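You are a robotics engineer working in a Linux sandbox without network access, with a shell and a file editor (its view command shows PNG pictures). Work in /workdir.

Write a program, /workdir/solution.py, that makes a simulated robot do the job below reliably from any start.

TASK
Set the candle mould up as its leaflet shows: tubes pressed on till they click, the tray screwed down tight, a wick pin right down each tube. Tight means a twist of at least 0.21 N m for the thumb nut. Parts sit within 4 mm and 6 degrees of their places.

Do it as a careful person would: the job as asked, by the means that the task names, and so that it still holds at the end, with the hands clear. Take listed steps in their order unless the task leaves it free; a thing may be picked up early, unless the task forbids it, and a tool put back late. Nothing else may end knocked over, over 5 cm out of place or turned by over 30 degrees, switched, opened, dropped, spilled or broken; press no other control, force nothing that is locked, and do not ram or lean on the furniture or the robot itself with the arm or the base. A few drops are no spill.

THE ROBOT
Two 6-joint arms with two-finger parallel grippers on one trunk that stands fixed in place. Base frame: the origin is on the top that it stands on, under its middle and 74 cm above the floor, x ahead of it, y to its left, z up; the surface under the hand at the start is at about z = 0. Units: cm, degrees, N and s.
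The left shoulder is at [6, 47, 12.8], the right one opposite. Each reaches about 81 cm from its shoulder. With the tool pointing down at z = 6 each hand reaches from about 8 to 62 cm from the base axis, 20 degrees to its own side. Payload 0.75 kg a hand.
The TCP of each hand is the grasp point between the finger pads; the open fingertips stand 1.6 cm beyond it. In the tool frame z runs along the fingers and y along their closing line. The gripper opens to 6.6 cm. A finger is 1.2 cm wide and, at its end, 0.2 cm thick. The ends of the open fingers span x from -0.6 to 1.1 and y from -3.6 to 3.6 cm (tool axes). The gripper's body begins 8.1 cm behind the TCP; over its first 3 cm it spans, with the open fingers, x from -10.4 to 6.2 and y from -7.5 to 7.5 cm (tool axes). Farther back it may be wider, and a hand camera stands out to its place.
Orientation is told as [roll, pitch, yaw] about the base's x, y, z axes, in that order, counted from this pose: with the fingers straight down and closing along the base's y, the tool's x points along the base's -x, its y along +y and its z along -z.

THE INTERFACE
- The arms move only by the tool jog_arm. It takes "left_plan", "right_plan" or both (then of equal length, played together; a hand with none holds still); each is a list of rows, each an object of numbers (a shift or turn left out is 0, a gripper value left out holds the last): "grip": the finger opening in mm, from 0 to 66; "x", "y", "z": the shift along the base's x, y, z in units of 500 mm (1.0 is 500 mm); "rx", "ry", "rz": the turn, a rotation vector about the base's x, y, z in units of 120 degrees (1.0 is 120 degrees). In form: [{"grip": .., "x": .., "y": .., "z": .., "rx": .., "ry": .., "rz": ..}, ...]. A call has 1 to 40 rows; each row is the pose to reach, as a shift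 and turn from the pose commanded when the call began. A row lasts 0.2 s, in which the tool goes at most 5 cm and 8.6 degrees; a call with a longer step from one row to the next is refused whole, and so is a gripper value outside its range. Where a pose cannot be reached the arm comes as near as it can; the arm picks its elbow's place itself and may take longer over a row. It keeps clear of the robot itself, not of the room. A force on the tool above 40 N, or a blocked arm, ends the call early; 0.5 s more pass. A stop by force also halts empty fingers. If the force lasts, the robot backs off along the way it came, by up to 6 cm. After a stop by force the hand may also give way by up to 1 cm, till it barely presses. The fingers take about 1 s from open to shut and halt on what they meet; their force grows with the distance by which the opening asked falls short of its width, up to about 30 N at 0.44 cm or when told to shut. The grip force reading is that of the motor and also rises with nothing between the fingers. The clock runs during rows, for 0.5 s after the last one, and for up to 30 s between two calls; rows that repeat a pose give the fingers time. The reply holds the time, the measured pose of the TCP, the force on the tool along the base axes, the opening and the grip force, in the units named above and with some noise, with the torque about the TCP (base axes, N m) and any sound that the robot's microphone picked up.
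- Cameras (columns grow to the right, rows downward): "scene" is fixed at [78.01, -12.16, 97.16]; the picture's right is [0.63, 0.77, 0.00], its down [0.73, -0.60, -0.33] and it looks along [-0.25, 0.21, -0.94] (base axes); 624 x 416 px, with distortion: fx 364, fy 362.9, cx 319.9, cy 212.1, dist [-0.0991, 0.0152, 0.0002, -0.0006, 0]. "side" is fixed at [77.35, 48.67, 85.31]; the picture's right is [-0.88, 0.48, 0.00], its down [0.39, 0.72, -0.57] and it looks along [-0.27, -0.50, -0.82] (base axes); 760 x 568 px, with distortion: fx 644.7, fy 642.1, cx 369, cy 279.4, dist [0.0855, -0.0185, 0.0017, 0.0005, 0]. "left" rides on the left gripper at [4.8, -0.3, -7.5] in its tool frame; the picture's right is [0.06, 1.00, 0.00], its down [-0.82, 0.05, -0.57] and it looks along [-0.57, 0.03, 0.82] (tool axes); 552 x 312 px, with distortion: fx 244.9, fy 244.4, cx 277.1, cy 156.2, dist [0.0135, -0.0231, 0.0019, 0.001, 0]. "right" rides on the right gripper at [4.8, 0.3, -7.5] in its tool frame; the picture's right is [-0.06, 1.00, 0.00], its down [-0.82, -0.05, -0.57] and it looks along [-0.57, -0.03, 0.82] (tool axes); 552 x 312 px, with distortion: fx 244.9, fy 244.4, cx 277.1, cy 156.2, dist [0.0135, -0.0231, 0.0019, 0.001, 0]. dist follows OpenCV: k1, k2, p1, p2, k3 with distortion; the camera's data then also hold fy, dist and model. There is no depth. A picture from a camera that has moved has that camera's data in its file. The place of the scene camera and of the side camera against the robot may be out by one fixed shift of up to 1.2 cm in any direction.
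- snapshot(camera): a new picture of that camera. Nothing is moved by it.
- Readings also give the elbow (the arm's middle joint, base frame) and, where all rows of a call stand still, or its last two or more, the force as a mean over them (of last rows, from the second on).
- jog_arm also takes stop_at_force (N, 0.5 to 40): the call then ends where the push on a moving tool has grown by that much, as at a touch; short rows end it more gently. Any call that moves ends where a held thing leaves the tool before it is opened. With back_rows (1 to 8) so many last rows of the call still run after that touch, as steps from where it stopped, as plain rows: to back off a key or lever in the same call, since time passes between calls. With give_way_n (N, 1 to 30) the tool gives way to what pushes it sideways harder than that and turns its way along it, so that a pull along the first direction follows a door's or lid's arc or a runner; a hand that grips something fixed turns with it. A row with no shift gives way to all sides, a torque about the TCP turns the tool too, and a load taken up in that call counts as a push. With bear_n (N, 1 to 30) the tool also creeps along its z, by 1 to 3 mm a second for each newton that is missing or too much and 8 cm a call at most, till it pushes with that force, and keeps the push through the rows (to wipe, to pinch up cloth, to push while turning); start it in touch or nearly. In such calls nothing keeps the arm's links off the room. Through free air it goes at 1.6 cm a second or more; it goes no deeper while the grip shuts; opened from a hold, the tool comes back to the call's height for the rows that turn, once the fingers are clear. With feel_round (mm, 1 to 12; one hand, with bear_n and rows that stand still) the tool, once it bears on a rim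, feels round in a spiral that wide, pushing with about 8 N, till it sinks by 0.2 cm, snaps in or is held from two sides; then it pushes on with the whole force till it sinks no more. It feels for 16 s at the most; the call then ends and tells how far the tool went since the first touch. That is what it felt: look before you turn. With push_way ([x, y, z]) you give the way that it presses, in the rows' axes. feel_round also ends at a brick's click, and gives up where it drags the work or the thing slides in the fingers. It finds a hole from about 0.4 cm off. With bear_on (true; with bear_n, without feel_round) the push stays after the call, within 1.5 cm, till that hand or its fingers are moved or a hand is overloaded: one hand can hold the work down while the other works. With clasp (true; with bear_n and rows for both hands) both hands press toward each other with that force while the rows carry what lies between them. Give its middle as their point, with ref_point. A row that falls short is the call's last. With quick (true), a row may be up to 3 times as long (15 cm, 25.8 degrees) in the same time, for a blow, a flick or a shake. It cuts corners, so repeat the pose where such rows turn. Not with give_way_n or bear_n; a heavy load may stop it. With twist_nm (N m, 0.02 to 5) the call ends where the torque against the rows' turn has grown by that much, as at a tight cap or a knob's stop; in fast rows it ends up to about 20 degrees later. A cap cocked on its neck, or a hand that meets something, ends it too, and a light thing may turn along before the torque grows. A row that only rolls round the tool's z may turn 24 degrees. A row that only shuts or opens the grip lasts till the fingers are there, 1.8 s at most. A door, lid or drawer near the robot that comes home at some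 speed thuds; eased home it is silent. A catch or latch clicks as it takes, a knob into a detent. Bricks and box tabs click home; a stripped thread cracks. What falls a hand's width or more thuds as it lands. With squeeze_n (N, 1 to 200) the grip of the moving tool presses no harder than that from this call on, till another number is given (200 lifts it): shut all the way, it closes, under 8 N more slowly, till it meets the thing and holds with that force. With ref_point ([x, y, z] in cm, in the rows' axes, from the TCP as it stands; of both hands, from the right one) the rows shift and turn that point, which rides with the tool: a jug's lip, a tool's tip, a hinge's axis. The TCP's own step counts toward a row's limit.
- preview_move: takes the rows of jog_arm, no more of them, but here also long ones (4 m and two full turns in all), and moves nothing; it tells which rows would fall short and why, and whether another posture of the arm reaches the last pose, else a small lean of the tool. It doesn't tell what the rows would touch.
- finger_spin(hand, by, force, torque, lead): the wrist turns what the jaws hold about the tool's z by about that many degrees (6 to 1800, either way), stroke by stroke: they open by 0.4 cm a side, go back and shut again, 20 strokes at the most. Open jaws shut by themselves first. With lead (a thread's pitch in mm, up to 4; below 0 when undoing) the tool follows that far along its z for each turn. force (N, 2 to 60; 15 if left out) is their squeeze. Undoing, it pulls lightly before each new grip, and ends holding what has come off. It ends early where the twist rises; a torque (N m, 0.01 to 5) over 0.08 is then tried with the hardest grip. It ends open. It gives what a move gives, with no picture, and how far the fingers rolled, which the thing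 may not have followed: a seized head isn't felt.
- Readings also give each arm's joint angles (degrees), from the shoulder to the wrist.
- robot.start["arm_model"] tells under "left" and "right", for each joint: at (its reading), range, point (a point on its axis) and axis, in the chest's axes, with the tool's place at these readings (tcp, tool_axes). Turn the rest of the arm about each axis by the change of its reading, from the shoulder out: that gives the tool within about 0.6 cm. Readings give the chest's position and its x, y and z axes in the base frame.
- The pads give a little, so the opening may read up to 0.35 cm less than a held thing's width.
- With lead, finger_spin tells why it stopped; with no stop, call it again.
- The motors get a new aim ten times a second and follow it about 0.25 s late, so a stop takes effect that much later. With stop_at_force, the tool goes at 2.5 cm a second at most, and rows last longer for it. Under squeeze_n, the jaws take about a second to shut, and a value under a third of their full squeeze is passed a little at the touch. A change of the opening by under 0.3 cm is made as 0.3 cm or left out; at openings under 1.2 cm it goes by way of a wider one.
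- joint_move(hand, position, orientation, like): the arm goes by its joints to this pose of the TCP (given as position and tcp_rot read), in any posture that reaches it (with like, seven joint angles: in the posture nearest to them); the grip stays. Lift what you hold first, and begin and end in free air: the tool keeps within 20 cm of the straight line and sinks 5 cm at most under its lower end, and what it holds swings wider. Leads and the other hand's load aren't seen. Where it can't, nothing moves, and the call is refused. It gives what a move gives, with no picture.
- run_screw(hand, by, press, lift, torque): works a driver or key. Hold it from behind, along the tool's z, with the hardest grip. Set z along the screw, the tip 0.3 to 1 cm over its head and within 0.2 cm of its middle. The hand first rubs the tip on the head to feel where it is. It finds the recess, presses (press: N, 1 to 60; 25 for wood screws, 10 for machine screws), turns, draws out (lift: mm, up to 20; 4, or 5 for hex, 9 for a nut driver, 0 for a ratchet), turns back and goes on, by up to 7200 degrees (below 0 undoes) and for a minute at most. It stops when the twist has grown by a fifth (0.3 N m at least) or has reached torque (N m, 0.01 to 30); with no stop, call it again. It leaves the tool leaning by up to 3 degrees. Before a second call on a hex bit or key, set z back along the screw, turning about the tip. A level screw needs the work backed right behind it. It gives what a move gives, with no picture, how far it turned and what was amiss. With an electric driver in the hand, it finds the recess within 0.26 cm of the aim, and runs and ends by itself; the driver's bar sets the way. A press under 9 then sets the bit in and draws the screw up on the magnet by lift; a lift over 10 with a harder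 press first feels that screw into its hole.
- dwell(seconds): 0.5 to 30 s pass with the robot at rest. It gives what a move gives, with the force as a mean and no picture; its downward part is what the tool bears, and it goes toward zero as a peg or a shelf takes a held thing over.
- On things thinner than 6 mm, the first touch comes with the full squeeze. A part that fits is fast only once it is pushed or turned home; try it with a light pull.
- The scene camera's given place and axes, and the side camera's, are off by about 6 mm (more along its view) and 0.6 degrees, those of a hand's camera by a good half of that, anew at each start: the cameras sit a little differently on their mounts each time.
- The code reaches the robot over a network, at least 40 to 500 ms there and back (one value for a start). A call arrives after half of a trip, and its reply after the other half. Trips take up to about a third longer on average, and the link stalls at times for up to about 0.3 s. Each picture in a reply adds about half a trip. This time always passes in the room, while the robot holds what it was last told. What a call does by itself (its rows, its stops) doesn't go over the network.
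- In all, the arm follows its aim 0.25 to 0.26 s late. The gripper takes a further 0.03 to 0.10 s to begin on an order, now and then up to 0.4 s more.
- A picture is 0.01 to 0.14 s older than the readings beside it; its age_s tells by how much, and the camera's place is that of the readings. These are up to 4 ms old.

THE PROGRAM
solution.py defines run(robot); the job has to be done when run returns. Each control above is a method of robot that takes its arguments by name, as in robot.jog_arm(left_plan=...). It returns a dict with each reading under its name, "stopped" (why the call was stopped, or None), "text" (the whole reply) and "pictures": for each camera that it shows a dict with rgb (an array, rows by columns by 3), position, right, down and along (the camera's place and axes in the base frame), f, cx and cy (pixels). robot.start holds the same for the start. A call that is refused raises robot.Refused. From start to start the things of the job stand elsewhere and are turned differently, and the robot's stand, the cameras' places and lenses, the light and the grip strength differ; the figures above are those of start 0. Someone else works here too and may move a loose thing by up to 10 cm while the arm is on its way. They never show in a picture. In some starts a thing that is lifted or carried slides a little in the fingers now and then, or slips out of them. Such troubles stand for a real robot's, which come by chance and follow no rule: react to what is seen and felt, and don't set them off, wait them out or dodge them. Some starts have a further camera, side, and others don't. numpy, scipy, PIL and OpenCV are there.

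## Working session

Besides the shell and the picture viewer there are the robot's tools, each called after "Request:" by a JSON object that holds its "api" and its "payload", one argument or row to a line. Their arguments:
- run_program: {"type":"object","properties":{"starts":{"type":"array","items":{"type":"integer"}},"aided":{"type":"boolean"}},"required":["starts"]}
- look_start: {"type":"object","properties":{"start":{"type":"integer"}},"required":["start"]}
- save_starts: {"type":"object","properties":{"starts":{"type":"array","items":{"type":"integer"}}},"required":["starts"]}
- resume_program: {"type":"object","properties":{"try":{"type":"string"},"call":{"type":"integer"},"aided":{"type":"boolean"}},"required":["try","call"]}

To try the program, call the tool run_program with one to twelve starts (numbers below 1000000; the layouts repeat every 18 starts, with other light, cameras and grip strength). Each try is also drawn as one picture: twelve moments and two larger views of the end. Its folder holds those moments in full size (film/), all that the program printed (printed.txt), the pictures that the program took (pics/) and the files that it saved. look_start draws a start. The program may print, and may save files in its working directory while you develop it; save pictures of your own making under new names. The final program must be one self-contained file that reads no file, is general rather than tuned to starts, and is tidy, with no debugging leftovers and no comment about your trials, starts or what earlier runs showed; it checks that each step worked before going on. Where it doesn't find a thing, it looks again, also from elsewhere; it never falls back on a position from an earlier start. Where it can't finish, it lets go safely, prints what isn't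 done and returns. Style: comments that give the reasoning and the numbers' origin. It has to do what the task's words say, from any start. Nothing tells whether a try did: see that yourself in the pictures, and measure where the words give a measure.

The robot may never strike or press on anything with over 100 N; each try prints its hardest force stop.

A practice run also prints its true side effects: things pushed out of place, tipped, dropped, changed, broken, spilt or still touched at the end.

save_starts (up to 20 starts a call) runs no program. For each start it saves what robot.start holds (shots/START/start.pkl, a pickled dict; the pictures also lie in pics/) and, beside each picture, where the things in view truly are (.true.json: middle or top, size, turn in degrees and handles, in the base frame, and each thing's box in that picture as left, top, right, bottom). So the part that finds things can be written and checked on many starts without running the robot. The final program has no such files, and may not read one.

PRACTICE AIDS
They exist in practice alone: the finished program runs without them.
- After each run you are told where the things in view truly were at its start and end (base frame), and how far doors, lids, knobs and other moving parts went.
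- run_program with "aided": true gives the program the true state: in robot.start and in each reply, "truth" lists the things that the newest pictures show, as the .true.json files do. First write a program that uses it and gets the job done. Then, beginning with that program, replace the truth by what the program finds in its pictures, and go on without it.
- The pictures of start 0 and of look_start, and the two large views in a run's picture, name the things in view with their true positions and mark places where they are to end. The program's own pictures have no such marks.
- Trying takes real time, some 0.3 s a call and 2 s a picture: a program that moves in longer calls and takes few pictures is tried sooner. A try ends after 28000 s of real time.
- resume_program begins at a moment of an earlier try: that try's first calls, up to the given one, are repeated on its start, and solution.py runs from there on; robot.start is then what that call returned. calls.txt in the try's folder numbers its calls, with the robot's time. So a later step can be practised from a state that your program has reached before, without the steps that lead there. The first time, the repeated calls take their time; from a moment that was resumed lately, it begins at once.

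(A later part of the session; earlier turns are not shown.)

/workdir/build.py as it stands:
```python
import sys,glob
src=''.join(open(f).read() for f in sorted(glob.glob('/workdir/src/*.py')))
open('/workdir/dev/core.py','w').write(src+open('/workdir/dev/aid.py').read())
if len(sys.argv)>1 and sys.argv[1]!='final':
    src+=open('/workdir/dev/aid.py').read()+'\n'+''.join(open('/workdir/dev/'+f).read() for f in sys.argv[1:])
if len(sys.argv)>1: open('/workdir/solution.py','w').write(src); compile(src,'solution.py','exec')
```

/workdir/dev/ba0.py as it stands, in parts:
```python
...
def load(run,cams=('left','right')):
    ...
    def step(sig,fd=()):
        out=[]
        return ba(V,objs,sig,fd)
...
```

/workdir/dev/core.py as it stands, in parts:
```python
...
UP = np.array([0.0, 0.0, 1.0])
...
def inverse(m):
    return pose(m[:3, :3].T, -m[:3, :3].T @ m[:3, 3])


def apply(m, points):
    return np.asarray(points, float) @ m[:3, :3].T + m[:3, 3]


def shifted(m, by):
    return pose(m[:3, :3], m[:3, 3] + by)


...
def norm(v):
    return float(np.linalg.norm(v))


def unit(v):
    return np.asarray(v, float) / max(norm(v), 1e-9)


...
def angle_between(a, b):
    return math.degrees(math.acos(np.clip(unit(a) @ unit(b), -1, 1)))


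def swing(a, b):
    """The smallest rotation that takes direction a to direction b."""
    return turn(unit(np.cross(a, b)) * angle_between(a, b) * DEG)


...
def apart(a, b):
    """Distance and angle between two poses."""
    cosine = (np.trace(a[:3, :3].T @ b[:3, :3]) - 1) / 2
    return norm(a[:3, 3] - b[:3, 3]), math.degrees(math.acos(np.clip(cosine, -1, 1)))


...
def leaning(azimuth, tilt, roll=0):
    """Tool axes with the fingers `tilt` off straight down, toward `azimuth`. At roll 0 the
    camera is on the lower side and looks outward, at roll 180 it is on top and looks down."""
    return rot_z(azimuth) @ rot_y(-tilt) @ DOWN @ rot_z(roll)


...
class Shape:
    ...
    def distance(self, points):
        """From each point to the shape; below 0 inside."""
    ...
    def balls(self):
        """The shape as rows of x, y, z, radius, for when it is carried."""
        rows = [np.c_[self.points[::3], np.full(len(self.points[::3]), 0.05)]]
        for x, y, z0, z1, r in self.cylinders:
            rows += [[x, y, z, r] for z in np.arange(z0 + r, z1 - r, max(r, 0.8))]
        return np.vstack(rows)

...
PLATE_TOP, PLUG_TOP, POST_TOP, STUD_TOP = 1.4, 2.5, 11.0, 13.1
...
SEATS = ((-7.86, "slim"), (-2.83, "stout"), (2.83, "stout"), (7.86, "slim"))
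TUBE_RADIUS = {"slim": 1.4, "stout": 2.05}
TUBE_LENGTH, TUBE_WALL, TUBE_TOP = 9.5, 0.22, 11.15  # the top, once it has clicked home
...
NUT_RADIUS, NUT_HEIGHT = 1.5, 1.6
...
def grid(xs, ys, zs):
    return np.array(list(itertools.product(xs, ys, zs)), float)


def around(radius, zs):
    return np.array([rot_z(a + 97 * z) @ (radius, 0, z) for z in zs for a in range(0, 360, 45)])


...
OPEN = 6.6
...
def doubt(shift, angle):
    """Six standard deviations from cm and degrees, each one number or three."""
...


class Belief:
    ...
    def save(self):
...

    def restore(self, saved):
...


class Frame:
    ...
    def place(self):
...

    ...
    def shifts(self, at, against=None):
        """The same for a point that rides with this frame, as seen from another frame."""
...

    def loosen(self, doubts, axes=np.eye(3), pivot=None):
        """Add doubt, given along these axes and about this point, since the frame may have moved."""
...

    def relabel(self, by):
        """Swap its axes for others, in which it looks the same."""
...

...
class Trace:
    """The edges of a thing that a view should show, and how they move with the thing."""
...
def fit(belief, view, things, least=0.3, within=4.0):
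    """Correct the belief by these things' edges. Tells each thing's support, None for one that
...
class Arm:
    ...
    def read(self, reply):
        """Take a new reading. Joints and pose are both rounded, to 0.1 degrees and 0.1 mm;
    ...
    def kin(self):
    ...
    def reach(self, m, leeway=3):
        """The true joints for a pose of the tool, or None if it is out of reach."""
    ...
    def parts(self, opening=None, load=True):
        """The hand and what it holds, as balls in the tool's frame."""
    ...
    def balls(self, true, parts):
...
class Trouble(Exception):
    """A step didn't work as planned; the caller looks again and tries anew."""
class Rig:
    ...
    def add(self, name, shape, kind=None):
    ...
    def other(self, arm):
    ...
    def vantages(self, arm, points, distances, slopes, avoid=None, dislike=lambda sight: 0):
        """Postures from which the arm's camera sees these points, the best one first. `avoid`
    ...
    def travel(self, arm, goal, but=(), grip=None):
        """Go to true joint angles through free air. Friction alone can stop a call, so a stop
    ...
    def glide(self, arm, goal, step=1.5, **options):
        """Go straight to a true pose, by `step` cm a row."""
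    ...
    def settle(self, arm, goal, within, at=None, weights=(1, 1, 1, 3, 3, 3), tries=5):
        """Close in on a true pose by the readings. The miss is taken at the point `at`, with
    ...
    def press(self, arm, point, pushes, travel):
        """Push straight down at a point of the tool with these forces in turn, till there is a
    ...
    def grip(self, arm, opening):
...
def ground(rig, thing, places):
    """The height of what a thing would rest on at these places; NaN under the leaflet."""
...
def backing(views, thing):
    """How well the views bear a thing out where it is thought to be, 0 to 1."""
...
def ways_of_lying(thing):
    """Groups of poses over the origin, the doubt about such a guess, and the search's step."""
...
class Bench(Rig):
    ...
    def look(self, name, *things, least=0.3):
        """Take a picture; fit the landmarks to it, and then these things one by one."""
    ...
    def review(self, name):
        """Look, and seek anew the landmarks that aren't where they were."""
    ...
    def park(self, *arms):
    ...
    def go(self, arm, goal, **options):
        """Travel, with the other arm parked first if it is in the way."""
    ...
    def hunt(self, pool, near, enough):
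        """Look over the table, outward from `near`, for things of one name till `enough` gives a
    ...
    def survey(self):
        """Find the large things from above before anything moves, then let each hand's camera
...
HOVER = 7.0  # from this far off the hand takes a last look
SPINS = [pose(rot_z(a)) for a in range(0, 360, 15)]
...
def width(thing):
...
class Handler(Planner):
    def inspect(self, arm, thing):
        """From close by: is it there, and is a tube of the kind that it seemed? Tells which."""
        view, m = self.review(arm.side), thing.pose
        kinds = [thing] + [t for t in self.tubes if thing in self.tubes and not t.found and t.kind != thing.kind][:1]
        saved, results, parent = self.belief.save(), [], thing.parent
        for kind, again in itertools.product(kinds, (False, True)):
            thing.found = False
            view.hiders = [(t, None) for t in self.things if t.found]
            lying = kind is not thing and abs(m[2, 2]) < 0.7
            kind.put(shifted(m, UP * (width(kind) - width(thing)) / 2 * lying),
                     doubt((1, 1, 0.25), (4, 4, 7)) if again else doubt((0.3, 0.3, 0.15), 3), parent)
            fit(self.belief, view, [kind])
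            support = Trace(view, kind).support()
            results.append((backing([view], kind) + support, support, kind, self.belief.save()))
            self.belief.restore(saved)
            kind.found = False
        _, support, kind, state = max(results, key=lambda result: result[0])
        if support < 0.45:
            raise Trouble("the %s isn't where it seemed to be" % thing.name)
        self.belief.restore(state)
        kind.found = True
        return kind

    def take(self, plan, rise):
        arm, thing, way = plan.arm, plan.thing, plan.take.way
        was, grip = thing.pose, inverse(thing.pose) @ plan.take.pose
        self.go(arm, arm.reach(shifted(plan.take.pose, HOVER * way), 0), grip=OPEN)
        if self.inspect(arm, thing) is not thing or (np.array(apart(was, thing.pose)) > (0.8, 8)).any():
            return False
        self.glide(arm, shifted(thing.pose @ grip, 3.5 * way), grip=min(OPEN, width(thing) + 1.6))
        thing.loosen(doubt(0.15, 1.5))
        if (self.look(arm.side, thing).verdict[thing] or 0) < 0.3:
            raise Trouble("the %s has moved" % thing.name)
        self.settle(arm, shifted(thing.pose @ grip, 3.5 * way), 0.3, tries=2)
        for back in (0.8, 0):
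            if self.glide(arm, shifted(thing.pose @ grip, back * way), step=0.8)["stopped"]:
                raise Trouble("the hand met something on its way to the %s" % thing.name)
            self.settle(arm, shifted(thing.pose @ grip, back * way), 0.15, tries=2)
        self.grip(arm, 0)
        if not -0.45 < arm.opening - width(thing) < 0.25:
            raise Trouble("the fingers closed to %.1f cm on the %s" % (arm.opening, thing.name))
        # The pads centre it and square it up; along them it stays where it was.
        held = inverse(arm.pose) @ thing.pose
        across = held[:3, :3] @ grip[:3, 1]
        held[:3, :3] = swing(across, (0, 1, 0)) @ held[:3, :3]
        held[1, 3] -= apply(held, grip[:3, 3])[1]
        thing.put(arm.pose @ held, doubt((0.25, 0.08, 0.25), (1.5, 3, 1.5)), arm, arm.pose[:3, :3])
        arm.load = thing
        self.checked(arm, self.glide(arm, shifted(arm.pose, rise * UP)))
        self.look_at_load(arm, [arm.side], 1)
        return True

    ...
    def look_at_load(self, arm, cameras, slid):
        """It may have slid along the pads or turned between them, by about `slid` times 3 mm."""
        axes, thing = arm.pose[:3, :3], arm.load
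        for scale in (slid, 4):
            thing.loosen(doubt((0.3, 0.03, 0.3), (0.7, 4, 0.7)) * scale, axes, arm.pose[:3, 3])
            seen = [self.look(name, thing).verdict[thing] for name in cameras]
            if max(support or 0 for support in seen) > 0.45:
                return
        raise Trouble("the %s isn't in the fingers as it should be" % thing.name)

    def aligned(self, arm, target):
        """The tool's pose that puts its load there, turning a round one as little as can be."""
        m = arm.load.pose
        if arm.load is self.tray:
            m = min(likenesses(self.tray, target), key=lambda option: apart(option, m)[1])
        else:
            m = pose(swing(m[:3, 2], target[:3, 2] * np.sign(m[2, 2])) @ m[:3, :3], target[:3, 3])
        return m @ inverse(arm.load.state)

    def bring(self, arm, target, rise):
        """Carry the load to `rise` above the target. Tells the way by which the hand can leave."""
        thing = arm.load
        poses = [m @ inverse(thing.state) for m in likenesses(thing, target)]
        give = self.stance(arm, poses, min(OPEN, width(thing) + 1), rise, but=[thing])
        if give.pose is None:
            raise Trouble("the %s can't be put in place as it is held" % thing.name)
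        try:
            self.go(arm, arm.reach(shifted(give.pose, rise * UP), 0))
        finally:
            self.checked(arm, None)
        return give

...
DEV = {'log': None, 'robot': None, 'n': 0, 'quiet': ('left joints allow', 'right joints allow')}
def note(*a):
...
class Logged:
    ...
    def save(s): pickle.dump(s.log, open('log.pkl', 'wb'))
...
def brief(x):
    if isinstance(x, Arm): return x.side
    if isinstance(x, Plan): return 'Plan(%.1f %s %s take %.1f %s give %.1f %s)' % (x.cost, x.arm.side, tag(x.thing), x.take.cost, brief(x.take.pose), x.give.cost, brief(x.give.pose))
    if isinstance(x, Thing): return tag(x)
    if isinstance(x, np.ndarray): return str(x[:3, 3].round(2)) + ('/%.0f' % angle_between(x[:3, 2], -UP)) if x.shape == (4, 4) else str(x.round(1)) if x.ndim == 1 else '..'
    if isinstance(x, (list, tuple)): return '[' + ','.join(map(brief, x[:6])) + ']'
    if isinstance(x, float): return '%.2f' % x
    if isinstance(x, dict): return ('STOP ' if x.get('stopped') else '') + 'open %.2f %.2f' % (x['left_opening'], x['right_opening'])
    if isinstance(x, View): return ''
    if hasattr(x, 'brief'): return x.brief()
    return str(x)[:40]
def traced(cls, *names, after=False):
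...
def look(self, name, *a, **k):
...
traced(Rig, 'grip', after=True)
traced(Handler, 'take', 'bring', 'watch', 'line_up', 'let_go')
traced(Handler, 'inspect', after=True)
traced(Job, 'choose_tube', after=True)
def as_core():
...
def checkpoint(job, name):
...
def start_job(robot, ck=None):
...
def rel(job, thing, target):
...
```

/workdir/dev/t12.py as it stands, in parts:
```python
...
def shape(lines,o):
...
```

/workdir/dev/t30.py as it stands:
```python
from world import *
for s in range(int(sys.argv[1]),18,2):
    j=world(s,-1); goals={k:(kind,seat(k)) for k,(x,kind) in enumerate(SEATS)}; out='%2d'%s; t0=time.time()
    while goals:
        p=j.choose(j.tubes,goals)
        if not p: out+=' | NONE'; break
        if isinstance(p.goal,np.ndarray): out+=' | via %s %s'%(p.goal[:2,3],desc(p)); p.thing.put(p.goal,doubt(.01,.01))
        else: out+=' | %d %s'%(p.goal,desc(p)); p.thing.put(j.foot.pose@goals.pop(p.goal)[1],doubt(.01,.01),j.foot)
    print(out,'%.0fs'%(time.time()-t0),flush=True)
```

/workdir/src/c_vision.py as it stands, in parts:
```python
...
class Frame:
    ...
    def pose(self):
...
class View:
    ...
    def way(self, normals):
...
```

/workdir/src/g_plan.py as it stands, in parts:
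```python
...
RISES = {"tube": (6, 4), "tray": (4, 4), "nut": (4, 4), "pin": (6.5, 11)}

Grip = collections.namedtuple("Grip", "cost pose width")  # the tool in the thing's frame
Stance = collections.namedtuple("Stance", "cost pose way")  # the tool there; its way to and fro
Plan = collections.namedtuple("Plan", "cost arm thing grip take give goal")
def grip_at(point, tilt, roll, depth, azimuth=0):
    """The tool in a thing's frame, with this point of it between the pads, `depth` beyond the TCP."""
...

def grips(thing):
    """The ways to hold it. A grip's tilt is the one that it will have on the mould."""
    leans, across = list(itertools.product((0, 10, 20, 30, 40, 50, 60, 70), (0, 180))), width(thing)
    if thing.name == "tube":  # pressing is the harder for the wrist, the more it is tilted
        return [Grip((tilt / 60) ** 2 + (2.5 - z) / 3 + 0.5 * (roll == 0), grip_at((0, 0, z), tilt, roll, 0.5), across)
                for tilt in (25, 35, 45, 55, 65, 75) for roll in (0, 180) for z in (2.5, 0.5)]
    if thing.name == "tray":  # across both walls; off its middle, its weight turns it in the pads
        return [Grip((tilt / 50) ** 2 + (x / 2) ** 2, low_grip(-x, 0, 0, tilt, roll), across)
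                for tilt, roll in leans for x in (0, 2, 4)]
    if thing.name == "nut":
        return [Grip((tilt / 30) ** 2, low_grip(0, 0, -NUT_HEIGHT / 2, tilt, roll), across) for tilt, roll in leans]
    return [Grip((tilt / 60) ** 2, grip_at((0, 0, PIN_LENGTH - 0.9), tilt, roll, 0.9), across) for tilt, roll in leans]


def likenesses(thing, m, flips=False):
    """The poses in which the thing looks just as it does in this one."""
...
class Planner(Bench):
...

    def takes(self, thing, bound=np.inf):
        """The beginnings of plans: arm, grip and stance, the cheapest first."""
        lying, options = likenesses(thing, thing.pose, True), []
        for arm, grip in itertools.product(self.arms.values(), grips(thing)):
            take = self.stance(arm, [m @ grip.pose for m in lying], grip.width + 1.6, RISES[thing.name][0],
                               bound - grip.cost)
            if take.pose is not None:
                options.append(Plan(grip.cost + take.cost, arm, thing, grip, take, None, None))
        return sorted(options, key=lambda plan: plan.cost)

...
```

```bash
cd /workdir; python3 - <<'EOF'
s=open('src/g_plan.py').read()
a=s.index('    def takes(self')
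s=s[:a]+'''    def extend(self, plans, m, giving, bound=np.inf, every=False):
        """Add to each plan a stance for taking or giving its thing in pose m. Tells the plans that
        cost less than `bound`, the cheapest first; unless `every`, only that one counts."""
        longer, thing = [], plans[0].thing if plans else None
        poses = plans and likenesses(thing, m, flips=not giving)
        for plan in plans:
            if plan.cost < bound:
                stance = self.stance(plan.arm, [m @ plan.grip.pose for m in poses], plan.grip.width + 1.6 - 0.6 * giving,
                                     RISES[thing.name][giving], bound - plan.cost, [thing] * (not np.allclose(m, thing.pose)))
                if stance.pose is not None:
                    longer.append(plan._replace(cost=plan.cost + stance.cost, **{"give" if giving else "take": stance}))
                    bound = bound if every else longer[-1].cost
        return sorted(longer, key=lambda plan: plan.cost)

    def blank_plans(self, thing):
        return sorted((Plan(grip.cost, arm, thing, grip, None, None, None) for grip in grips(thing)
                       for arm in self.arms.values()), key=lambda plan: plan.cost)

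    def endings(self, thing, goals):
        """The ways to give a thing at the goals, each a kind and a pose in the foot's frame. Those
        far from the thing's side of the table come first: a filled place is in the hand's way."""
        shoulder = min((arm.kin.shoulder for arm in self.arms.values()), key=lambda s: norm(s - thing.place))
        order = sorted(goals, key=lambda key: -norm((self.foot.pose @ goals[key][1])[:3, 3] - shoulder))
        plans = [plan._replace(cost=plan.cost + 4 * skipped, goal=key)
                 for skipped, key in enumerate(order) if goals[key][0] == thing.kind
                 for plan in self.extend(self.blank_plans(thing), self.foot.pose @ goals[key][1], True, every=True)]
        return sorted(plans, key=lambda plan: plan.cost)

    def spots(self, thing):
        """Poses for a tube or nut to stand on the bare table, 4 cm clear of all else."""
        places = grid(np.arange(26, 67, 5), np.arange(-50, 51, 5), [0])
        room = np.min([other.shape.distance(apply(inverse(other.pose), places + UP)) for other in self.things
                       if other.found and other is not thing], 0)
        places = places[(room > 4) & (ground(self, self.nuts[0], places) == 0)]
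        height = {"tube": TUBE_LENGTH / 2, "nut": NUT_HEIGHT / 2}.get(thing.name)
        return [pose(None, place + height * UP) for place in self.random.permutation(places) if height]

    def choose(self, pool, goals):
        """The best plan for any loose thing of the pool, or None. Its goal is one of the given
        ones, or else the pose on the table from which the thing is to be taken anew."""
        kinds = [kind for kind, _ in goals.values()]
        endings = {t: self.endings(t, goals) for t in pool if t.found and t.parent is not self.foot and t.kind in kinds}
        best = Plan(np.inf, *[None] * 6)
        for thing, plans in endings.items():
            best = (self.extend(plans, thing.pose, False, best.cost) or [best])[0]
        for thing, plans in endings.items():
            spare = best.cost - DETOUR - (plans[0].cost if plans else np.inf)
            beginnings = self.extend(self.blank_plans(thing), thing.pose, False, spare, every=True) if spare > 0 else []
            for spot in self.spots(thing) if beginnings else ():
                for first in self.extend(beginnings, spot, True, best.cost - DETOUR - plans[0].cost)[:1]:
                    for second in self.extend(plans, spot, False, best.cost - DETOUR - first.cost)[:1]:
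                        best = first._replace(cost=first.cost + second.cost + DETOUR, goal=spot)
        return best if best.arm else None
'''
s=s.replace('''
Grip = collections''','''DETOUR = 4  # what it costs to set a thing down and take it anew

Grip = collections''')
open('src/g_plan.py','w').write(s)
EOF
python3 build.py; cd dev; (OMP_NUM_THREADS=1 python3 t30.py 0 > /tmp/a0 & OMP_NUM_THREADS=1 python3 t30.py 1 > /tmp/a1; wait); sort -n /tmp/a0 /tmp/a1
```

```text
 0 | 2 r  5.6 t35/35^ e81/60 | 1 r  9.5 t60/35^ e142/74 | 0 r  9.5 t15/75v e58/103 | NONE 9s
 1 | 2 r  6.5 t46/45v e130/61 | 1 r 11.2 t56/35^ e52/69 | 0 r 12.2 t15/75v e72/97 | NONE 9s
 2 | 2 r  8.7 t55/55v e83/82 | via [36.  0.] r  9.6 t56/35^ e127/88 | 0 l  2.0 t35/35v e91/54 | 1 r 13.4 t47/45^ e80/90 | via [36.  0.] r 18.7 t45/45^ e111/95 | 3 l  1.1 t25/25^ e83/71 14s
 3 | 3 r  2.3 t57/35^ e97/56 | 2 r  1.8 t25/25^ e89/60 | 1 r  1.7 t55/35^ e123/62 | 0 r  3.8 t55/35^ e74/92 8s
 4 | 2 r  6.3 t45/45v e74/59 | 1 r  8.9 t57/45^ e138/61 | 0 r 10.9 t15/75v e56/98 | NONE 8s
 5 | 2 r  8.0 t55/55^ e75/69 | via [26. 25.] r 12.1 t25/65^ e99/51 | 0 r  8.0 t75/75v e57/43 | via [26. 25.] r 17.5 t38/65^ e109/51 | 3 l  4.8 t25/25^ e137/81 | 1 r 13.7 t55/35^ e101/43 11s
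 6 | 2 r  7.3 t55/55v e95/62 | 0 r 13.5 t25/65^ e86/96 | 3 r 19.7 t25/65v e69/51 | NONE 9s
 7 | 3 r  6.3 t26/65v e124/66 | 2 r  4.8 t38/55v e132/57 | 0 r  7.2 t65/25^ e90/74 | via [ 66. -40.] r 15.0 t30/65v e89/98 | 1 r  2.0 t25/25^ e66/68 8s
 8 | 2 r 10.0 t65/65v e91/60 | 1 r  9.2 t54/45^ e133/58 | 0 r  8.2 t26/65^ e106/67 | NONE 6s
 9 | 3 r  3.6 t37/55^ e112/52 | 2 r  2.1 t45/45v e90/65 | 1 r  3.4 t45/45^ e75/73 | 0 r  4.5 t54/35^ e49/86 7s
10 | 3 r  2.8 t55/55v e79/64 | 2 r  2.4 t35/55v e131/64 | 1 r  4.9 t56/35^ e121/54 | 0 r  2.7 t16/75v e109/104 6s
11 | 2 r  6.8 t35/55v e110/55 | 1 r 11.0 t45/45^ e54/68 | 0 r  8.8 t55/35^ e126/82 | via [ 26. -20.] r 22.5 t45/45^ e104/143 | via [31. 35.] l  9.8 t75/75v e50/130 | 3 l  1.6 t25/25v e144/81 10s
12 | 2 r  6.7 t55/55^ e76/59 | 1 r  6.9 t55/35^ e116/66 | 0 r  8.7 t45/45v e96/101 | via [26. 20.] r 15.1 t14/75v e58/50 | 3 l  1.6 t35/35v e119/65 8s
13 | 2 r  6.4 t35/55v e145/65 | 1 r  8.5 t54/35^ e106/61 | 0 r  7.5 t55/35^ e94/66 | NONE 7s
14 | 2 r 12.4 t45/45^ e131/53 | 3 r 11.0 t 5/75v e86/92 | via [36.  5.] r 14.8 t56/35^ e75/68 | 0 l  4.8 t25/25^ e91/80 | NONE 10s
15 | 3 r  2.9 t15/75v e69/71 | 2 r  1.6 t45/45^ e113/59 | 0 r  6.7 t47/45^ e64/79 | via [ 41. -45.] r 16.2 t36/55^ e44/148 | 1 r  5.8 t35/35^ e113/46 7s
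16 | 3 r  1.9 t35/55^ e89/56 | 2 r  1.9 t45/45^ e72/66 | 1 r  2.7 t50/35^ e124/68 | 0 r  2.1 t56/35^ e115/73 6s
17 | 3 r  5.2 t24/65v e57/61 | 2 r  2.8 t55/55v e116/69 | 0 r 11.2 t25/65^ e84/103 | via [ 66. -45.] r 11.9 t29/65^ e89/70 | 1 r  1.9 t25/25^ e64/66 8s
```

```bash
cd /workdir; python3 - <<'EOF'
def sub(f,a,b,n=1):
    s=open(f).read(); assert s.count(a)>=1,(f,a); open(f,'w').write(s.replace(a,b) if n==0 else s.replace(a,b,n))
f='src/g_plan.py'
sub(f,'def grips(thing):','def grips(thing, poor):')
sub(f,'''        return [Grip((tilt / 60) ** 2 + (2.5 - z) / 3 + 0.5 * (roll == 0), grip_at((0, 0, z), tilt, roll, 0.5), across)
                for tilt in (25, 35, 45, 55, 65, 75) for roll in (0, 180) for z in (2.5, 0.5)]''',
'''        places = [(z, 1.15) for z in (3.7, 2.5, 0.5, -1.5)] + [(3.7, 0.5)] if poor else [(2.5, 0.5), (0.5, 0.5)]
        return [Grip((tilt / 60) ** 2 + abs(2.5 - z) / 3 + (roll == 0) / 2, grip_at((0, 0, z), tilt, roll, depth), across)
                for tilt in range(25, 76 + 10 * poor, 10) for roll in (0, 180) for z, depth in places]''')
sub(f,'''    def blank_plans(self, thing):
        return sorted((Plan(grip.cost, arm, thing, grip, None, None, None) for grip in grips(thing)
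                       for arm in self.arms.values()), key=lambda plan: plan.cost)

    def endings(self, thing, goals):
        """The ways to give a thing at the goals, each a kind and a pose in the foot's frame. Those
        far from the thing's side of the table come first: a filled place is in the hand's way."""
''','''    def endings(self, blanks, goals):
        """The ways to give a thing at the goals, each a kind and a pose in the foot's frame. Those
        far from the thing's side of the table come first: a filled place is in the hand's way."""
        thing = blanks[0].thing
''')
sub(f,'self.extend(self.blank_plans(thing), self.foot.pose','self.extend(blanks, self.foot.pose')
sub(f,'def choose(self, pool, goals):','def choose(self, pool, goals, poor=False):')
sub(f,'''        endings = {t: self.endings(t, goals) for t in pool if t.found and t.parent is not self.foot and t.kind in kinds}
''','''        blanks = {thing: [Plan(grip.cost, arm, thing, grip, None, None, None) for arm in self.arms.values()
                          for grip in grips(thing, False) + grips(thing, True) * poor]
                  for thing in pool if thing.found and thing.parent is not self.foot and thing.kind in kinds}
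        endings = {thing: self.endings(plans, goals) for thing, plans in blanks.items()}
''')
sub(f,'self.extend(self.blank_plans(thing), thing.pose','self.extend(blanks[thing], thing.pose')
sub(f,'return best if best.arm else None','return best if best.arm else None if poor else self.choose(pool, goals, True)')
EOF
sed -i 's/out+=. | NONE.; break/out+=" | NONE %s %s"%(list(goals),[t.place for t in j.tubes if t.found and not t.parent]); break/' dev/t30.py
python3 build.py; cd dev; (OMP_NUM_THREADS=1 python3 t30.py 0 > /tmp/a0 & OMP_NUM_THREADS=1 python3 t30.py 1 > /tmp/a1; wait); sort -n /tmp/a0 /tmp/a1 | egrep '^ ?(0|1|4|6|8|13|14) '
```

```text
 0 | 2 r  5.6 t35/35^ e81/60 | 1 r  9.5 t60/35^ e142/74 | 0 r  9.5 t15/75v e58/103 | 3 r  8.5 t45/45v e118/41 11s
 1 | 2 r  6.5 t46/45v e130/61 | 1 r 11.2 t56/35^ e52/69 | 0 r 12.2 t15/75v e72/97 | via [ 26. -15.] r 21.0 t29/65v e51/116 | via [56. 50.] l  9.6 t75/75v e51/80 | 3 l  1.6 t25/25v e99/84 17s
 4 | 2 r  6.3 t45/45v e74/59 | 1 r  8.9 t57/45^ e138/61 | 0 r 10.9 t15/75v e56/98 | via [ 26. -20.] r 20.5 t47/45v e112/133 | 3 l  5.6 t55/55v e55/91 11s
 6 | 2 r  7.3 t55/55v e95/62 | 0 r 13.5 t25/65^ e86/96 | 3 r 19.7 t25/65v e69/51 | 1 r 16.8 t52/45v e34/77 10s
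 8 | 2 r 10.0 t65/65v e91/60 | 1 r  9.2 t54/45^ e133/58 | 0 r  8.2 t26/65^ e106/67 | via [46. -5.] r  8.5 t56/35^ e81/75 | 3 l  3.4 t45/45v e67/60 8s
13 | 2 r  6.4 t35/55v e145/65 | 1 r  8.5 t54/35^ e106/61 | 0 r  7.5 t55/35^ e94/66 | via [ 26. -15.] r 17.8 t29/65v e106/127 | via [66. 50.] l  6.4 t45/45^ e57/64 | 3 l  1.6 t25/25v e68/79 15s
14 | 2 r 12.4 t45/45^ e131/53 | 3 r 11.0 t 5/75v e86/92 | via [36.  5.] r 14.8 t56/35^ e75/68 | 0 l  4.8 t25/25^ e91/80 | 1 l 15.0 t45/55^ e50/106 15s
```

```bash
cd /workdir; sed -i 's/plan.cost + 4 \* skipped/plan.cost + 9 * skipped/; s/^DETOUR = 4 /DETOUR = 6 /' src/g_plan.py; python3 build.py; cd dev; (OMP_NUM_THREADS=1 python3 t30.py 0 > /tmp/a0 & OMP_NUM_THREADS=1 python3 t30.py 1 > /tmp/a1; wait); sort -n /tmp/a0 /tmp/a1
```

```text
 0 | 3 r  7.7 t35/55^ e78/57 | 2 r  1.6 t35/35^ e81/60 | 1 r  5.5 t60/35^ e142/74 | 0 r  1.9 t35/55^ e112/97 10s
 1 | 2 r 11.5 t46/45v e130/61 | 1 r 16.2 t56/35^ e52/69 | 0 r 17.2 t15/75v e72/97 | via [ 26. -15.] r 23.0 t29/65v e51/116 | 3 l 10.6 t65/65v e49/120 18s
 2 | 3 r  9.5 t29/65^ e120/62 | 2 r  4.7 t55/55v e83/82 | 1 r  3.7 t45/45^ e92/80 | 0 r  3.2 t56/35^ e127/93 8s
 3 | 3 r  2.3 t57/35^ e97/56 | 2 r  1.8 t25/25^ e89/60 | 1 r  1.7 t55/35^ e123/62 | 0 r  3.8 t55/35^ e74/92 8s
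 4 | 2 r 11.3 t45/45v e74/59 | 1 r 13.9 t57/45^ e138/61 | 0 r 15.9 t15/75v e56/98 | via [ 26. -20.] r 22.5 t47/45v e112/133 | 3 l  5.6 t55/55v e55/91 13s
 5 | 3 r  9.1 t25/65v e100/52 | 2 r  4.0 t55/55^ e75/69 | 1 r  9.4 t55/35^ e101/57 | 0 r  6.9 t29/65^ e106/42 6s
 6 | 3 r 10.3 t25/65^ e86/53 | 2 r  3.3 t55/55v e95/62 | 0 r 14.6 t25/65^ e69/96 | 1 r 16.8 t52/45v e34/77 8s
 7 | 3 r  6.3 t26/65v e124/66 | 2 r  4.8 t38/55v e132/57 | 0 r 12.2 t65/25^ e90/74 | via [ 66. -40.] r 17.0 t30/65v e89/98 | 1 r  2.0 t25/25^ e66/68 8s
 8 | 2 r 15.0 t65/65v e91/60 | 1 r 14.2 t54/45^ e133/58 | 0 r 13.2 t26/65^ e106/67 | via [46. -5.] r 10.5 t56/35^ e81/75 | 3 l  3.4 t45/45v e67/60 10s
 9 | 3 r  3.6 t37/55^ e112/52 | 2 r  2.1 t45/45v e90/65 | 1 r  3.4 t45/45^ e75/73 | 0 r  4.5 t54/35^ e49/86 7s
10 | 3 r  2.8 t55/55v e79/64 | 2 r  2.4 t35/55v e131/64 | 1 r  4.9 t56/35^ e121/54 | 0 r  2.7 t16/75v e109/104 7s
11 | 3 r  8.7 t25/65v e108/58 | 2 r  2.8 t35/55v e110/55 | 1 r  7.0 t45/45^ e54/68 | 0 r  6.3 t15/75v e85/104 7s
12 | 2 r 11.7 t55/55^ e76/59 | 1 r 11.9 t55/35^ e116/66 | 3 r 11.3 t45/45^ e95/57 | 0 r  6.2 t14/75v e58/115 8s
13 | 3 r  6.6 t25/65v e89/57 | 2 r  2.4 t35/55v e145/65 | 1 r  4.4 t54/35^ e106/61 | 0 r 13.8 t15/75^ e88/87 7s
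14 | via [36.  5.] r 14.7 t 5/75v e86/86 | 3 l  0.8 t25/25^ e91/60 | via [36.  5.] r 16.7 t56/35^ e75/68 | 0 l 18.8 t25/25^ e91/80 | 1 r 11.4 t35/55^ e130/69 | via [ 26. -25.] r 20.2 t38/55^ e53/147 | 2 r  4.7 t45/45^ e139/67 17s
15 | 3 r  2.9 t15/75v e69/71 | 2 r  1.6 t45/45^ e113/59 | 0 r 11.7 t47/45^ e64/79 | 1 r 17.4 t45/45^ e43/59 7s
16 | 3 r  1.9 t35/55^ e89/56 | 2 r  1.9 t45/45^ e72/66 | 1 r  2.7 t50/35^ e124/68 | 0 r  2.1 t56/35^ e115/73 7s
17 | 3 r  5.2 t24/65v e57/61 | 2 r  2.8 t55/55v e116/69 | via [ 66. -45.] r 13.8 t29/65^ e89/70 | 1 r  1.7 t35/35^ e80/60 | 0 r  5.5 t15/75v e82/104 9s
```

```bash
cd /workdir; cat > src/h_hand.py <<'EOF'


# ---------------------------------------------------------------------------------------------
# Taking a thing, and putting it into its place.
# ---------------------------------------------------------------------------------------------
class Handler(Planner):
    def inspect(self, arm, thing):
        """From close by: is it there, and is a tube of the kind that it seemed? Tells which."""
        view, m = self.review(arm.side), thing.pose
        kinds = [thing] + [t for t in self.tubes if thing in self.tubes and not t.found and t.kind != thing.kind][:1]
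        saved, results, parent = self.belief.save(), [], thing.parent
        for kind, again in itertools.product(kinds, (False, True)):
            thing.found = False
            view.hiders = [(t, None) for t in self.things if t.found]
            lying = kind is not thing and abs(m[2, 2]) < 0.7
            doubts = doubt((1, 1, 0.25), (4, 4, 7)) if again else doubt((0.3, 0.3, 0.15), 3)
            kind.put(shifted(m, UP * (width(kind) - width(thing)) / 2 * lying),
                     np.minimum(doubts, ways_of_lying(kind)[1]), parent)
            fit(self.belief, view, [kind])
            support = Trace(view, kind).support()
            results.append((backing([view], kind) + support, support, kind, self.belief.save()))
            self.belief.restore(saved)
            kind.found = False
        _, support, kind, state = max(results, key=lambda result: result[0])
        if support < 0.45:
            thing.lose()
            return None
        self.belief.restore(state)
        kind.found = True
        return kind

    def take(self, plan):
        """Tells False if the thing isn't as the plan has it; nothing is touched then."""
        arm, thing, way, grip = plan.arm, plan.thing, plan.take.way, plan.grip.pose
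        thing.relabel(inverse(thing.pose) @ plan.take.pose @ inverse(grip))
        was = thing.pose
        self.go(arm, arm.reach(shifted(plan.take.pose, HOVER * way), 0), grip=OPEN)
        if self.inspect(arm, thing) is not thing or (np.array(apart(was, thing.pose)) > (0.8, 8)).any():
            return False
        arm.exit, arm.width = way, plan.grip.width
        self.glide(arm, shifted(thing.pose @ grip, 3.5 * way), grip=min(OPEN, arm.width + 1.6))
        thing.loosen(np.minimum(doubt(0.15, 1.5), ways_of_lying(thing)[1]))
        if (self.look(arm.side, thing).verdict[thing] or 0) < 0.3:
            raise Trouble("the %s has moved" % thing.name)
        self.settle(arm, shifted(thing.pose @ grip, 3.5 * way), 0.3, tries=2)
        for back in (0.8, 0):
            if self.glide(arm, shifted(thing.pose @ grip, back * way), step=0.8)["stopped"]:
                raise Trouble("the hand met something on its way to the %s" % thing.name)
            self.settle(arm, shifted(thing.pose @ grip, back * way), 0.15, tries=2)
        self.grip(arm, 0)
        if not -0.45 < arm.opening - arm.width < 0.25:
            raise Trouble("the fingers closed to %.1f cm on the %s" % (arm.opening, thing.name))
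        # The pads centre it and square it up; along them it stays where it was.
        held = inverse(arm.pose) @ thing.pose
        held[:3, :3] = swing(held[:3, :3] @ grip[:3, 1], (0, 1, 0)) @ held[:3, :3]
        held[1, 3] -= apply(held, grip[:3, 3])[1]
        thing.put(arm.pose @ held, doubt((0.25, 0.08, 0.25), (1.5, 3, 1.5)), arm, arm.pose[:3, :3])
        arm.load = thing
        self.glide(arm, shifted(arm.pose, RISES[thing.name][0] * UP))
        arm.exit = None
        self.look_at_load(arm, [arm.side], 1)
        return True

    def fetch(self, pool, near, goals):
        """Get one of the pool's things into a hand, in a grip that suits one of the goals."""
        plan = None
        for _ in range(8):
            plan = plan and self.choose(pool, goals) or self.hunt(pool, near, lambda: self.choose(pool, goals))
            near = plan.thing.place
            if self.take(plan):
                if not isinstance(plan.goal, np.ndarray):
                    return plan
                self.put_down(plan.arm, plan.goal)
        raise Trouble("no %s came into a hand" % pool[0].name)

    def look_at_load(self, arm, cameras, slid):
        """It may have slid along the pads or turned between them, by about `slid` times 3 mm.
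        The own camera is so near that it sees the load well or not at all."""
        axes, thing = arm.pose[:3, :3], arm.load
        for scale in (slid, 4):
            thing.loosen(doubt((0.3, 0.03, 0.3), (0.7, 4, 0.7)) * scale, axes, arm.pose[:3, 3])
            seen = [self.look(name, thing, least=0.55 if name == arm.side else 0.35).verdict[thing] for name in cameras]
            if max(support or 0 for support in seen) > 0.45:
                return
        raise Trouble("the %s isn't in the fingers as it should be" % thing.name)

    def aligned(self, arm, target):
        """The tool's pose that puts its load there, turning a round one as little as can be."""
        m = arm.load.pose
        if arm.load is self.tray:
            m = min(likenesses(self.tray, target), key=lambda option: apart(option, m)[1])
        else:
            m = pose(swing(m[:3, 2], target[:3, 2]) @ m[:3, :3], target[:3, 3])
        return m @ inverse(arm.load.state)

    def bring(self, arm, target):
        """Carry the load to above the target. Tells the stance in which it is to be let go."""
        thing, rise = arm.load, RISES[arm.load.name][1]
        poses = [m @ inverse(thing.state) for m in likenesses(thing, target)]
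        give = self.stance(arm, poses, arm.width + 1, rise, but=[thing])
        if give.pose is None:
            raise Trouble("the %s can't be put in place as it is held" % thing.name)
        self.go(arm, arm.reach(shifted(give.pose, rise * UP), 0))
        return give

    def watch(self, arm, points, poses, across):
        """Have the other hand's camera look at these points, from clear of these poses of the
        tool and across the line of sight of the camera `across`. Tells the cameras to use."""
        other, sight = self.other(arm), unit((points.mean(0) - self.cameras[across].place) * (1, 1, 0))
        joints = [q for q in (arm.reach(m, 0) for m in poses) if q is not None]
        avoid = np.vstack([arm.balls(q, arm.parts(OPEN)) for q in joints + [arm.true]])
        dislike = 1.5 if across == arm.side else 6
        for q in self.vantages(other, points, (17, 21, 26), (20, 35, 50), avoid, lambda s: dislike * (s @ sight) ** 2):
            try:
                self.travel(other, q, grip=OPEN)
                self.review(other.side)
                return [other.side, arm.side]
            except Trouble:
                if not arm.load:
                    raise
        self.park(other)
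        return [arm.side] + self.fixed

    def line_up(self, arm, cameras, target, height, fit):
        """Look and correct till the load is `height` over the target, which is given in the
        foot's frame. Tells the doubt about where its leading point is."""
        for _ in range(5):
            goal = shifted(self.aligned(arm, self.foot.pose @ target), height * UP)
            at, weights = apply(goal @ arm.load.state, fit.point), (1, 1, 0.3, fit.lever, fit.lever, fit.span)
            if self.settle(arm, goal, fit.within, at, weights, tries=0) < fit.within:
                break
            if apart(arm.pose, goal)[0] > 0.6:
                self.glide(arm, goal, step=0.8)
            self.settle(arm, goal, 0.7 * fit.within, at, weights)
            self.look_at_load(arm, cameras, 0.1)
        rows = arm.load.shifts(at, self.foot)[:2]
        return math.sqrt(np.linalg.eigvalsh(rows @ self.belief.cov @ rows.T)[-1])

    def height(self, thing, target):
        return (inverse(self.foot.pose @ target) @ thing.pose)[2, 3]

    def enter(self, arm, target, fit, tries=5):
        """Carry the load over its place and start it into it. A camera tells little about the
        distance along its line of sight, so in doubt, or after a miss, it looks from another side."""
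        give, thing, across = self.bring(arm, self.foot.pose @ target), arm.load, arm.side
        arm.exit = give.way
        for attempt in range(tries):
            points = apply(self.foot.pose @ target, fit.mouth)
            cameras = self.watch(arm, points, [shifted(give.pose, d * give.way) for d in (0, HOVER)], across)
            across = cameras[0]
            self.look_at_load(arm, cameras, 0.1 if attempt == 1 else 1)
            if self.line_up(arm, cameras, target, fit.entry + fit.gap, fit) > fit.within / 2 and not attempt:
                continue
            self.glide(arm, shifted(arm.pose, -(fit.gap + fit.dip) * UP), step=0.4)
            self.look_at_load(arm, cameras, 0.4)
            if self.height(thing, target) < fit.entry - fit.dip / 2:
                return cameras
            self.glide(arm, shifted(arm.pose, (fit.gap + 0.3) * UP), step=0.4)
        raise Trouble("the %s doesn't go into its place" % thing.name)

    def let_go(self, arm, parent=None):
        """Open the fingers just enough, and leave by the way that was planned."""
        thing, arm.load = arm.load, None
        if thing:
            thing.put(thing.pose, doubt(0.15, 2), parent)
        self.grip(arm, min(OPEN, arm.width + 1))
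        way, arm.exit = arm.exit, None
        self.glide(arm, shifted(arm.pose, HOVER * way))

    def put_down(self, arm, spot):
        """Stand the load on the table. The arm is soft, so it may aim 1 mm too low."""
        arm.exit = self.bring(arm, spot).way
        self.look_at_load(arm, [arm.side], 1)
        for height in (0.7, -0.1):
            self.glide(arm, shifted(self.aligned(arm, spot), height * UP), step=0.6)
        self.let_go(arm)
EOF
cat > src/i_job.py <<'EOF'


# ---------------------------------------------------------------------------------------------
# The job.
# ---------------------------------------------------------------------------------------------
FINGER_EDGE = np.array([-1.05, 0, -0.95])  # on the fingers' straight edge, 2.5 cm from the tip

# How a part goes into its place. It first touches `entry` above it; it is lined up `gap` higher,
# with its leading `point` right to `within`, and is in if it then goes `dip` deeper. A tilt
# counts with `lever` and a turn with `span`. `mouth` holds the points that a camera should see.
Fit = collections.namedtuple("Fit", "entry gap dip point within lever span mouth")


def seat(k):
    return pose(None, (SEATS[k][0], 0, TUBE_TOP - TUBE_LENGTH / 2))


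class Job(Handler):
    def __init__(self, robot):
        super().__init__(robot)
        self.seated, self.clicked = {}, set()

    def fit_tube(self):
        goals = {k: (kind, seat(k)) for k, (_, kind) in enumerate(SEATS) if k not in self.seated}
        plan = self.fetch(self.tubes, self.tube_board.place, goals)
        arm, tube, k, clicks = plan.arm, plan.thing, plan.goal, self.clicks
        entry = PLUG_TOP - TUBE_TOP + TUBE_LENGTH
        mouth = around(TUBE_RADIUS[tube.kind] + 0.1, [entry + 0.3 - TUBE_LENGTH / 2])
        cameras = self.enter(arm, seat(k), Fit(entry, 0.5, 0.5, (0, 0, -TUBE_LENGTH / 2), 0.1, 4, 0.3, mouth))
        self.press(arm, tube.state[:3, 3], range(4, 21, 3), 1.0)
        self.let_go(arm, self.foot)
        if not self.sits(tube, seat(k), cameras, 0.35, 3):
            raise Trouble("the tube doesn't stand on its plug")
        self.seated[k] = tube
        if self.clicks > clicks:
            self.clicked.add(k)

    def sits(self, thing, target, cameras, shift, tilt):
        """Whether the cameras see it within so much of the target. If so, it is taken to be there."""
        seen = max(self.look(name, thing).verdict[thing] or 0 for name in cameras)
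        off = inverse(self.foot.pose @ target) @ thing.pose
        if seen < 0.4 or norm(off[:3, 3]) > shift or angle_between(off[:3, 2], UP) > tilt:
            thing.lose()
            return False
        thing.put(self.foot.pose @ target, doubt(0.05, 0.5), self.foot)
        return True

    def press_flat(self, k):
        """The pads slip along steel at about 20 N. For more, the nearly shut fingers are laid
        across the rim: tilted by 70 degrees, their lower edges are level."""
        tube, clicks = self.seated[k], self.clicks
        top = pose(None, tube.place + UP * TUBE_LENGTH / 2)
        poses = [top @ spin @ pose(leaning(0, 69, 180)) @ pose(None, -FINGER_EDGE) for spin in SPINS]
        stances = {arm: self.stance(arm, [shifted(m, 0.8 * UP) for m in poses], 0.6, 3, but=[tube])
                   for arm in self.arms.values()}
        arm = min(stances, key=lambda arm: stances[arm].cost)
        m = stances[arm].pose
        if m is None:
            raise Trouble("no hand gets onto the tube's rim")
        self.go(arm, arm.reach(shifted(m, 3 * UP), 0), grip=0.6)
        self.review(arm.side)
        self.look(arm.side, tube)
        m = pose(m[:3, :3], tube.place + UP * TUBE_LENGTH / 2) @ pose(None, -FINGER_EDGE)
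        self.glide(arm, shifted(m, 0.6 * UP), step=0.8)
        self.settle(arm, shifted(m, 0.6 * UP), 0.1)
        self.glide(arm, m, step=0.4)
        self.press(arm, FINGER_EDGE, range(4, 35, 3), 1.5)
        self.glide(arm, shifted(m, 3 * UP))
        if self.clicks == clicks:
            raise Trouble("the tube doesn't click")
        self.clicked.add(k)

    def fit_tubes(self):
        while len(self.clicked) < len(SEATS):
            unclicked = [k for k in self.seated if k not in self.clicked]
            self.persist(lambda: self.press_flat(unclicked[0]) if unclicked else self.fit_tube())

    def persist(self, step, tries=5):
        for left in range(tries - 1, -1, -1):
            try:
                return step()
            except Trouble as trouble:
                print("Trouble:", trouble)
                self.recover()
                if not left:
                    raise

    def recover(self):
        """Get the hands free and out from among the things. What they hold is stood on the table."""
        for arm in self.arms.values():
            for _ in range(3):
                try:
                    if arm.load:
                        if arm.exit is not None:
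                            self.glide(arm, shifted(arm.pose, RISES[arm.load.name][1] * UP))
                            arm.exit = None
                        self.stow(arm)
                    elif arm.exit is not None:
                        self.let_go(arm)
                    break
                except Trouble as trouble:
                    print("Trouble:", trouble)

    def stow(self, arm):
        thing = arm.load
        held = [Plan(0, arm, thing, Grip(0, inverse(thing.state), arm.width), None, None, None)]
        plans = [plan._replace(goal=spot) for spot in self.spots(thing) for plan in self.extend(held, spot, True)]
        if plans:
            return self.put_down(arm, min(plans, key=lambda plan: plan.cost + norm(plan.goal[:3, 3] - thing.place) / 20).goal)
        raise Trouble("there is no room for the %s" % thing.name)
EOF
python3 - <<'EOF'
def sub(f,a,b,n=1):
    s=open(f).read(); assert s.count(a)>=1,(f,a); open(f,'w').write(s.replace(a,b) if n==0 else s.replace(a,b,n))
f='/workdir/dev/aid.py'
sub(f,'''traced(Handler, 'take', 'bring', 'watch', 'line_up', 'let_go')
traced(Handler, 'inspect', after=True)
traced(Job, 'choose_tube', after=True)''','''traced(Handler, 'take', 'bring', 'watch', 'let_go', 'put_down')
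traced(Handler, 'inspect', 'line_up', 'height', after=True)
traced(Planner, 'choose', after=True)
traced(Job, 'recover', 'press_flat')
_sits = Job.sits
def sits(self, thing, target, cameras, *a):
    put, lose = thing.put, thing.lose
    def spy(m, *a, **k):
        del thing.put; rel(self, thing, target); put(m, *a, **k)
    thing.put = spy
    r = _sits(self, thing, target, cameras, *a); note('SITS', r); return r
Job.sits = sits
_print = print
def print(*a, **k):
    _print(*a, **k)
    if DEV['robot'] and 'file' not in k: note('PRINT', *a)''')
sub(f,"""x.take.cost, brief(x.take.pose), x.give.cost, brief(x.give.pose))""","""x.take.cost, brief(x.take.pose), x.give.cost, brief(x.give.pose)) + ' goal ' + brief(x.goal)
    if isinstance(x, Fit) or callable(x) or isinstance(x, dict) and 'left_opening' not in x: return ''""")
EOF
cat > dev/q2.py <<'EOF'
def run(robot):
    robot, job = start_job(robot)
    try:
        job.survey(); checkpoint(job, 'survey')
        job.fit_tubes(); checkpoint(job, 'tubes')
    except Exception: traceback.print_exc()
    finally: robot.save()
EOF
python3 build.py q2.py; python3 -m pyflakes dev/core.py 2>&1 | head
```

```text
python3.13: No module named pyflakes
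```

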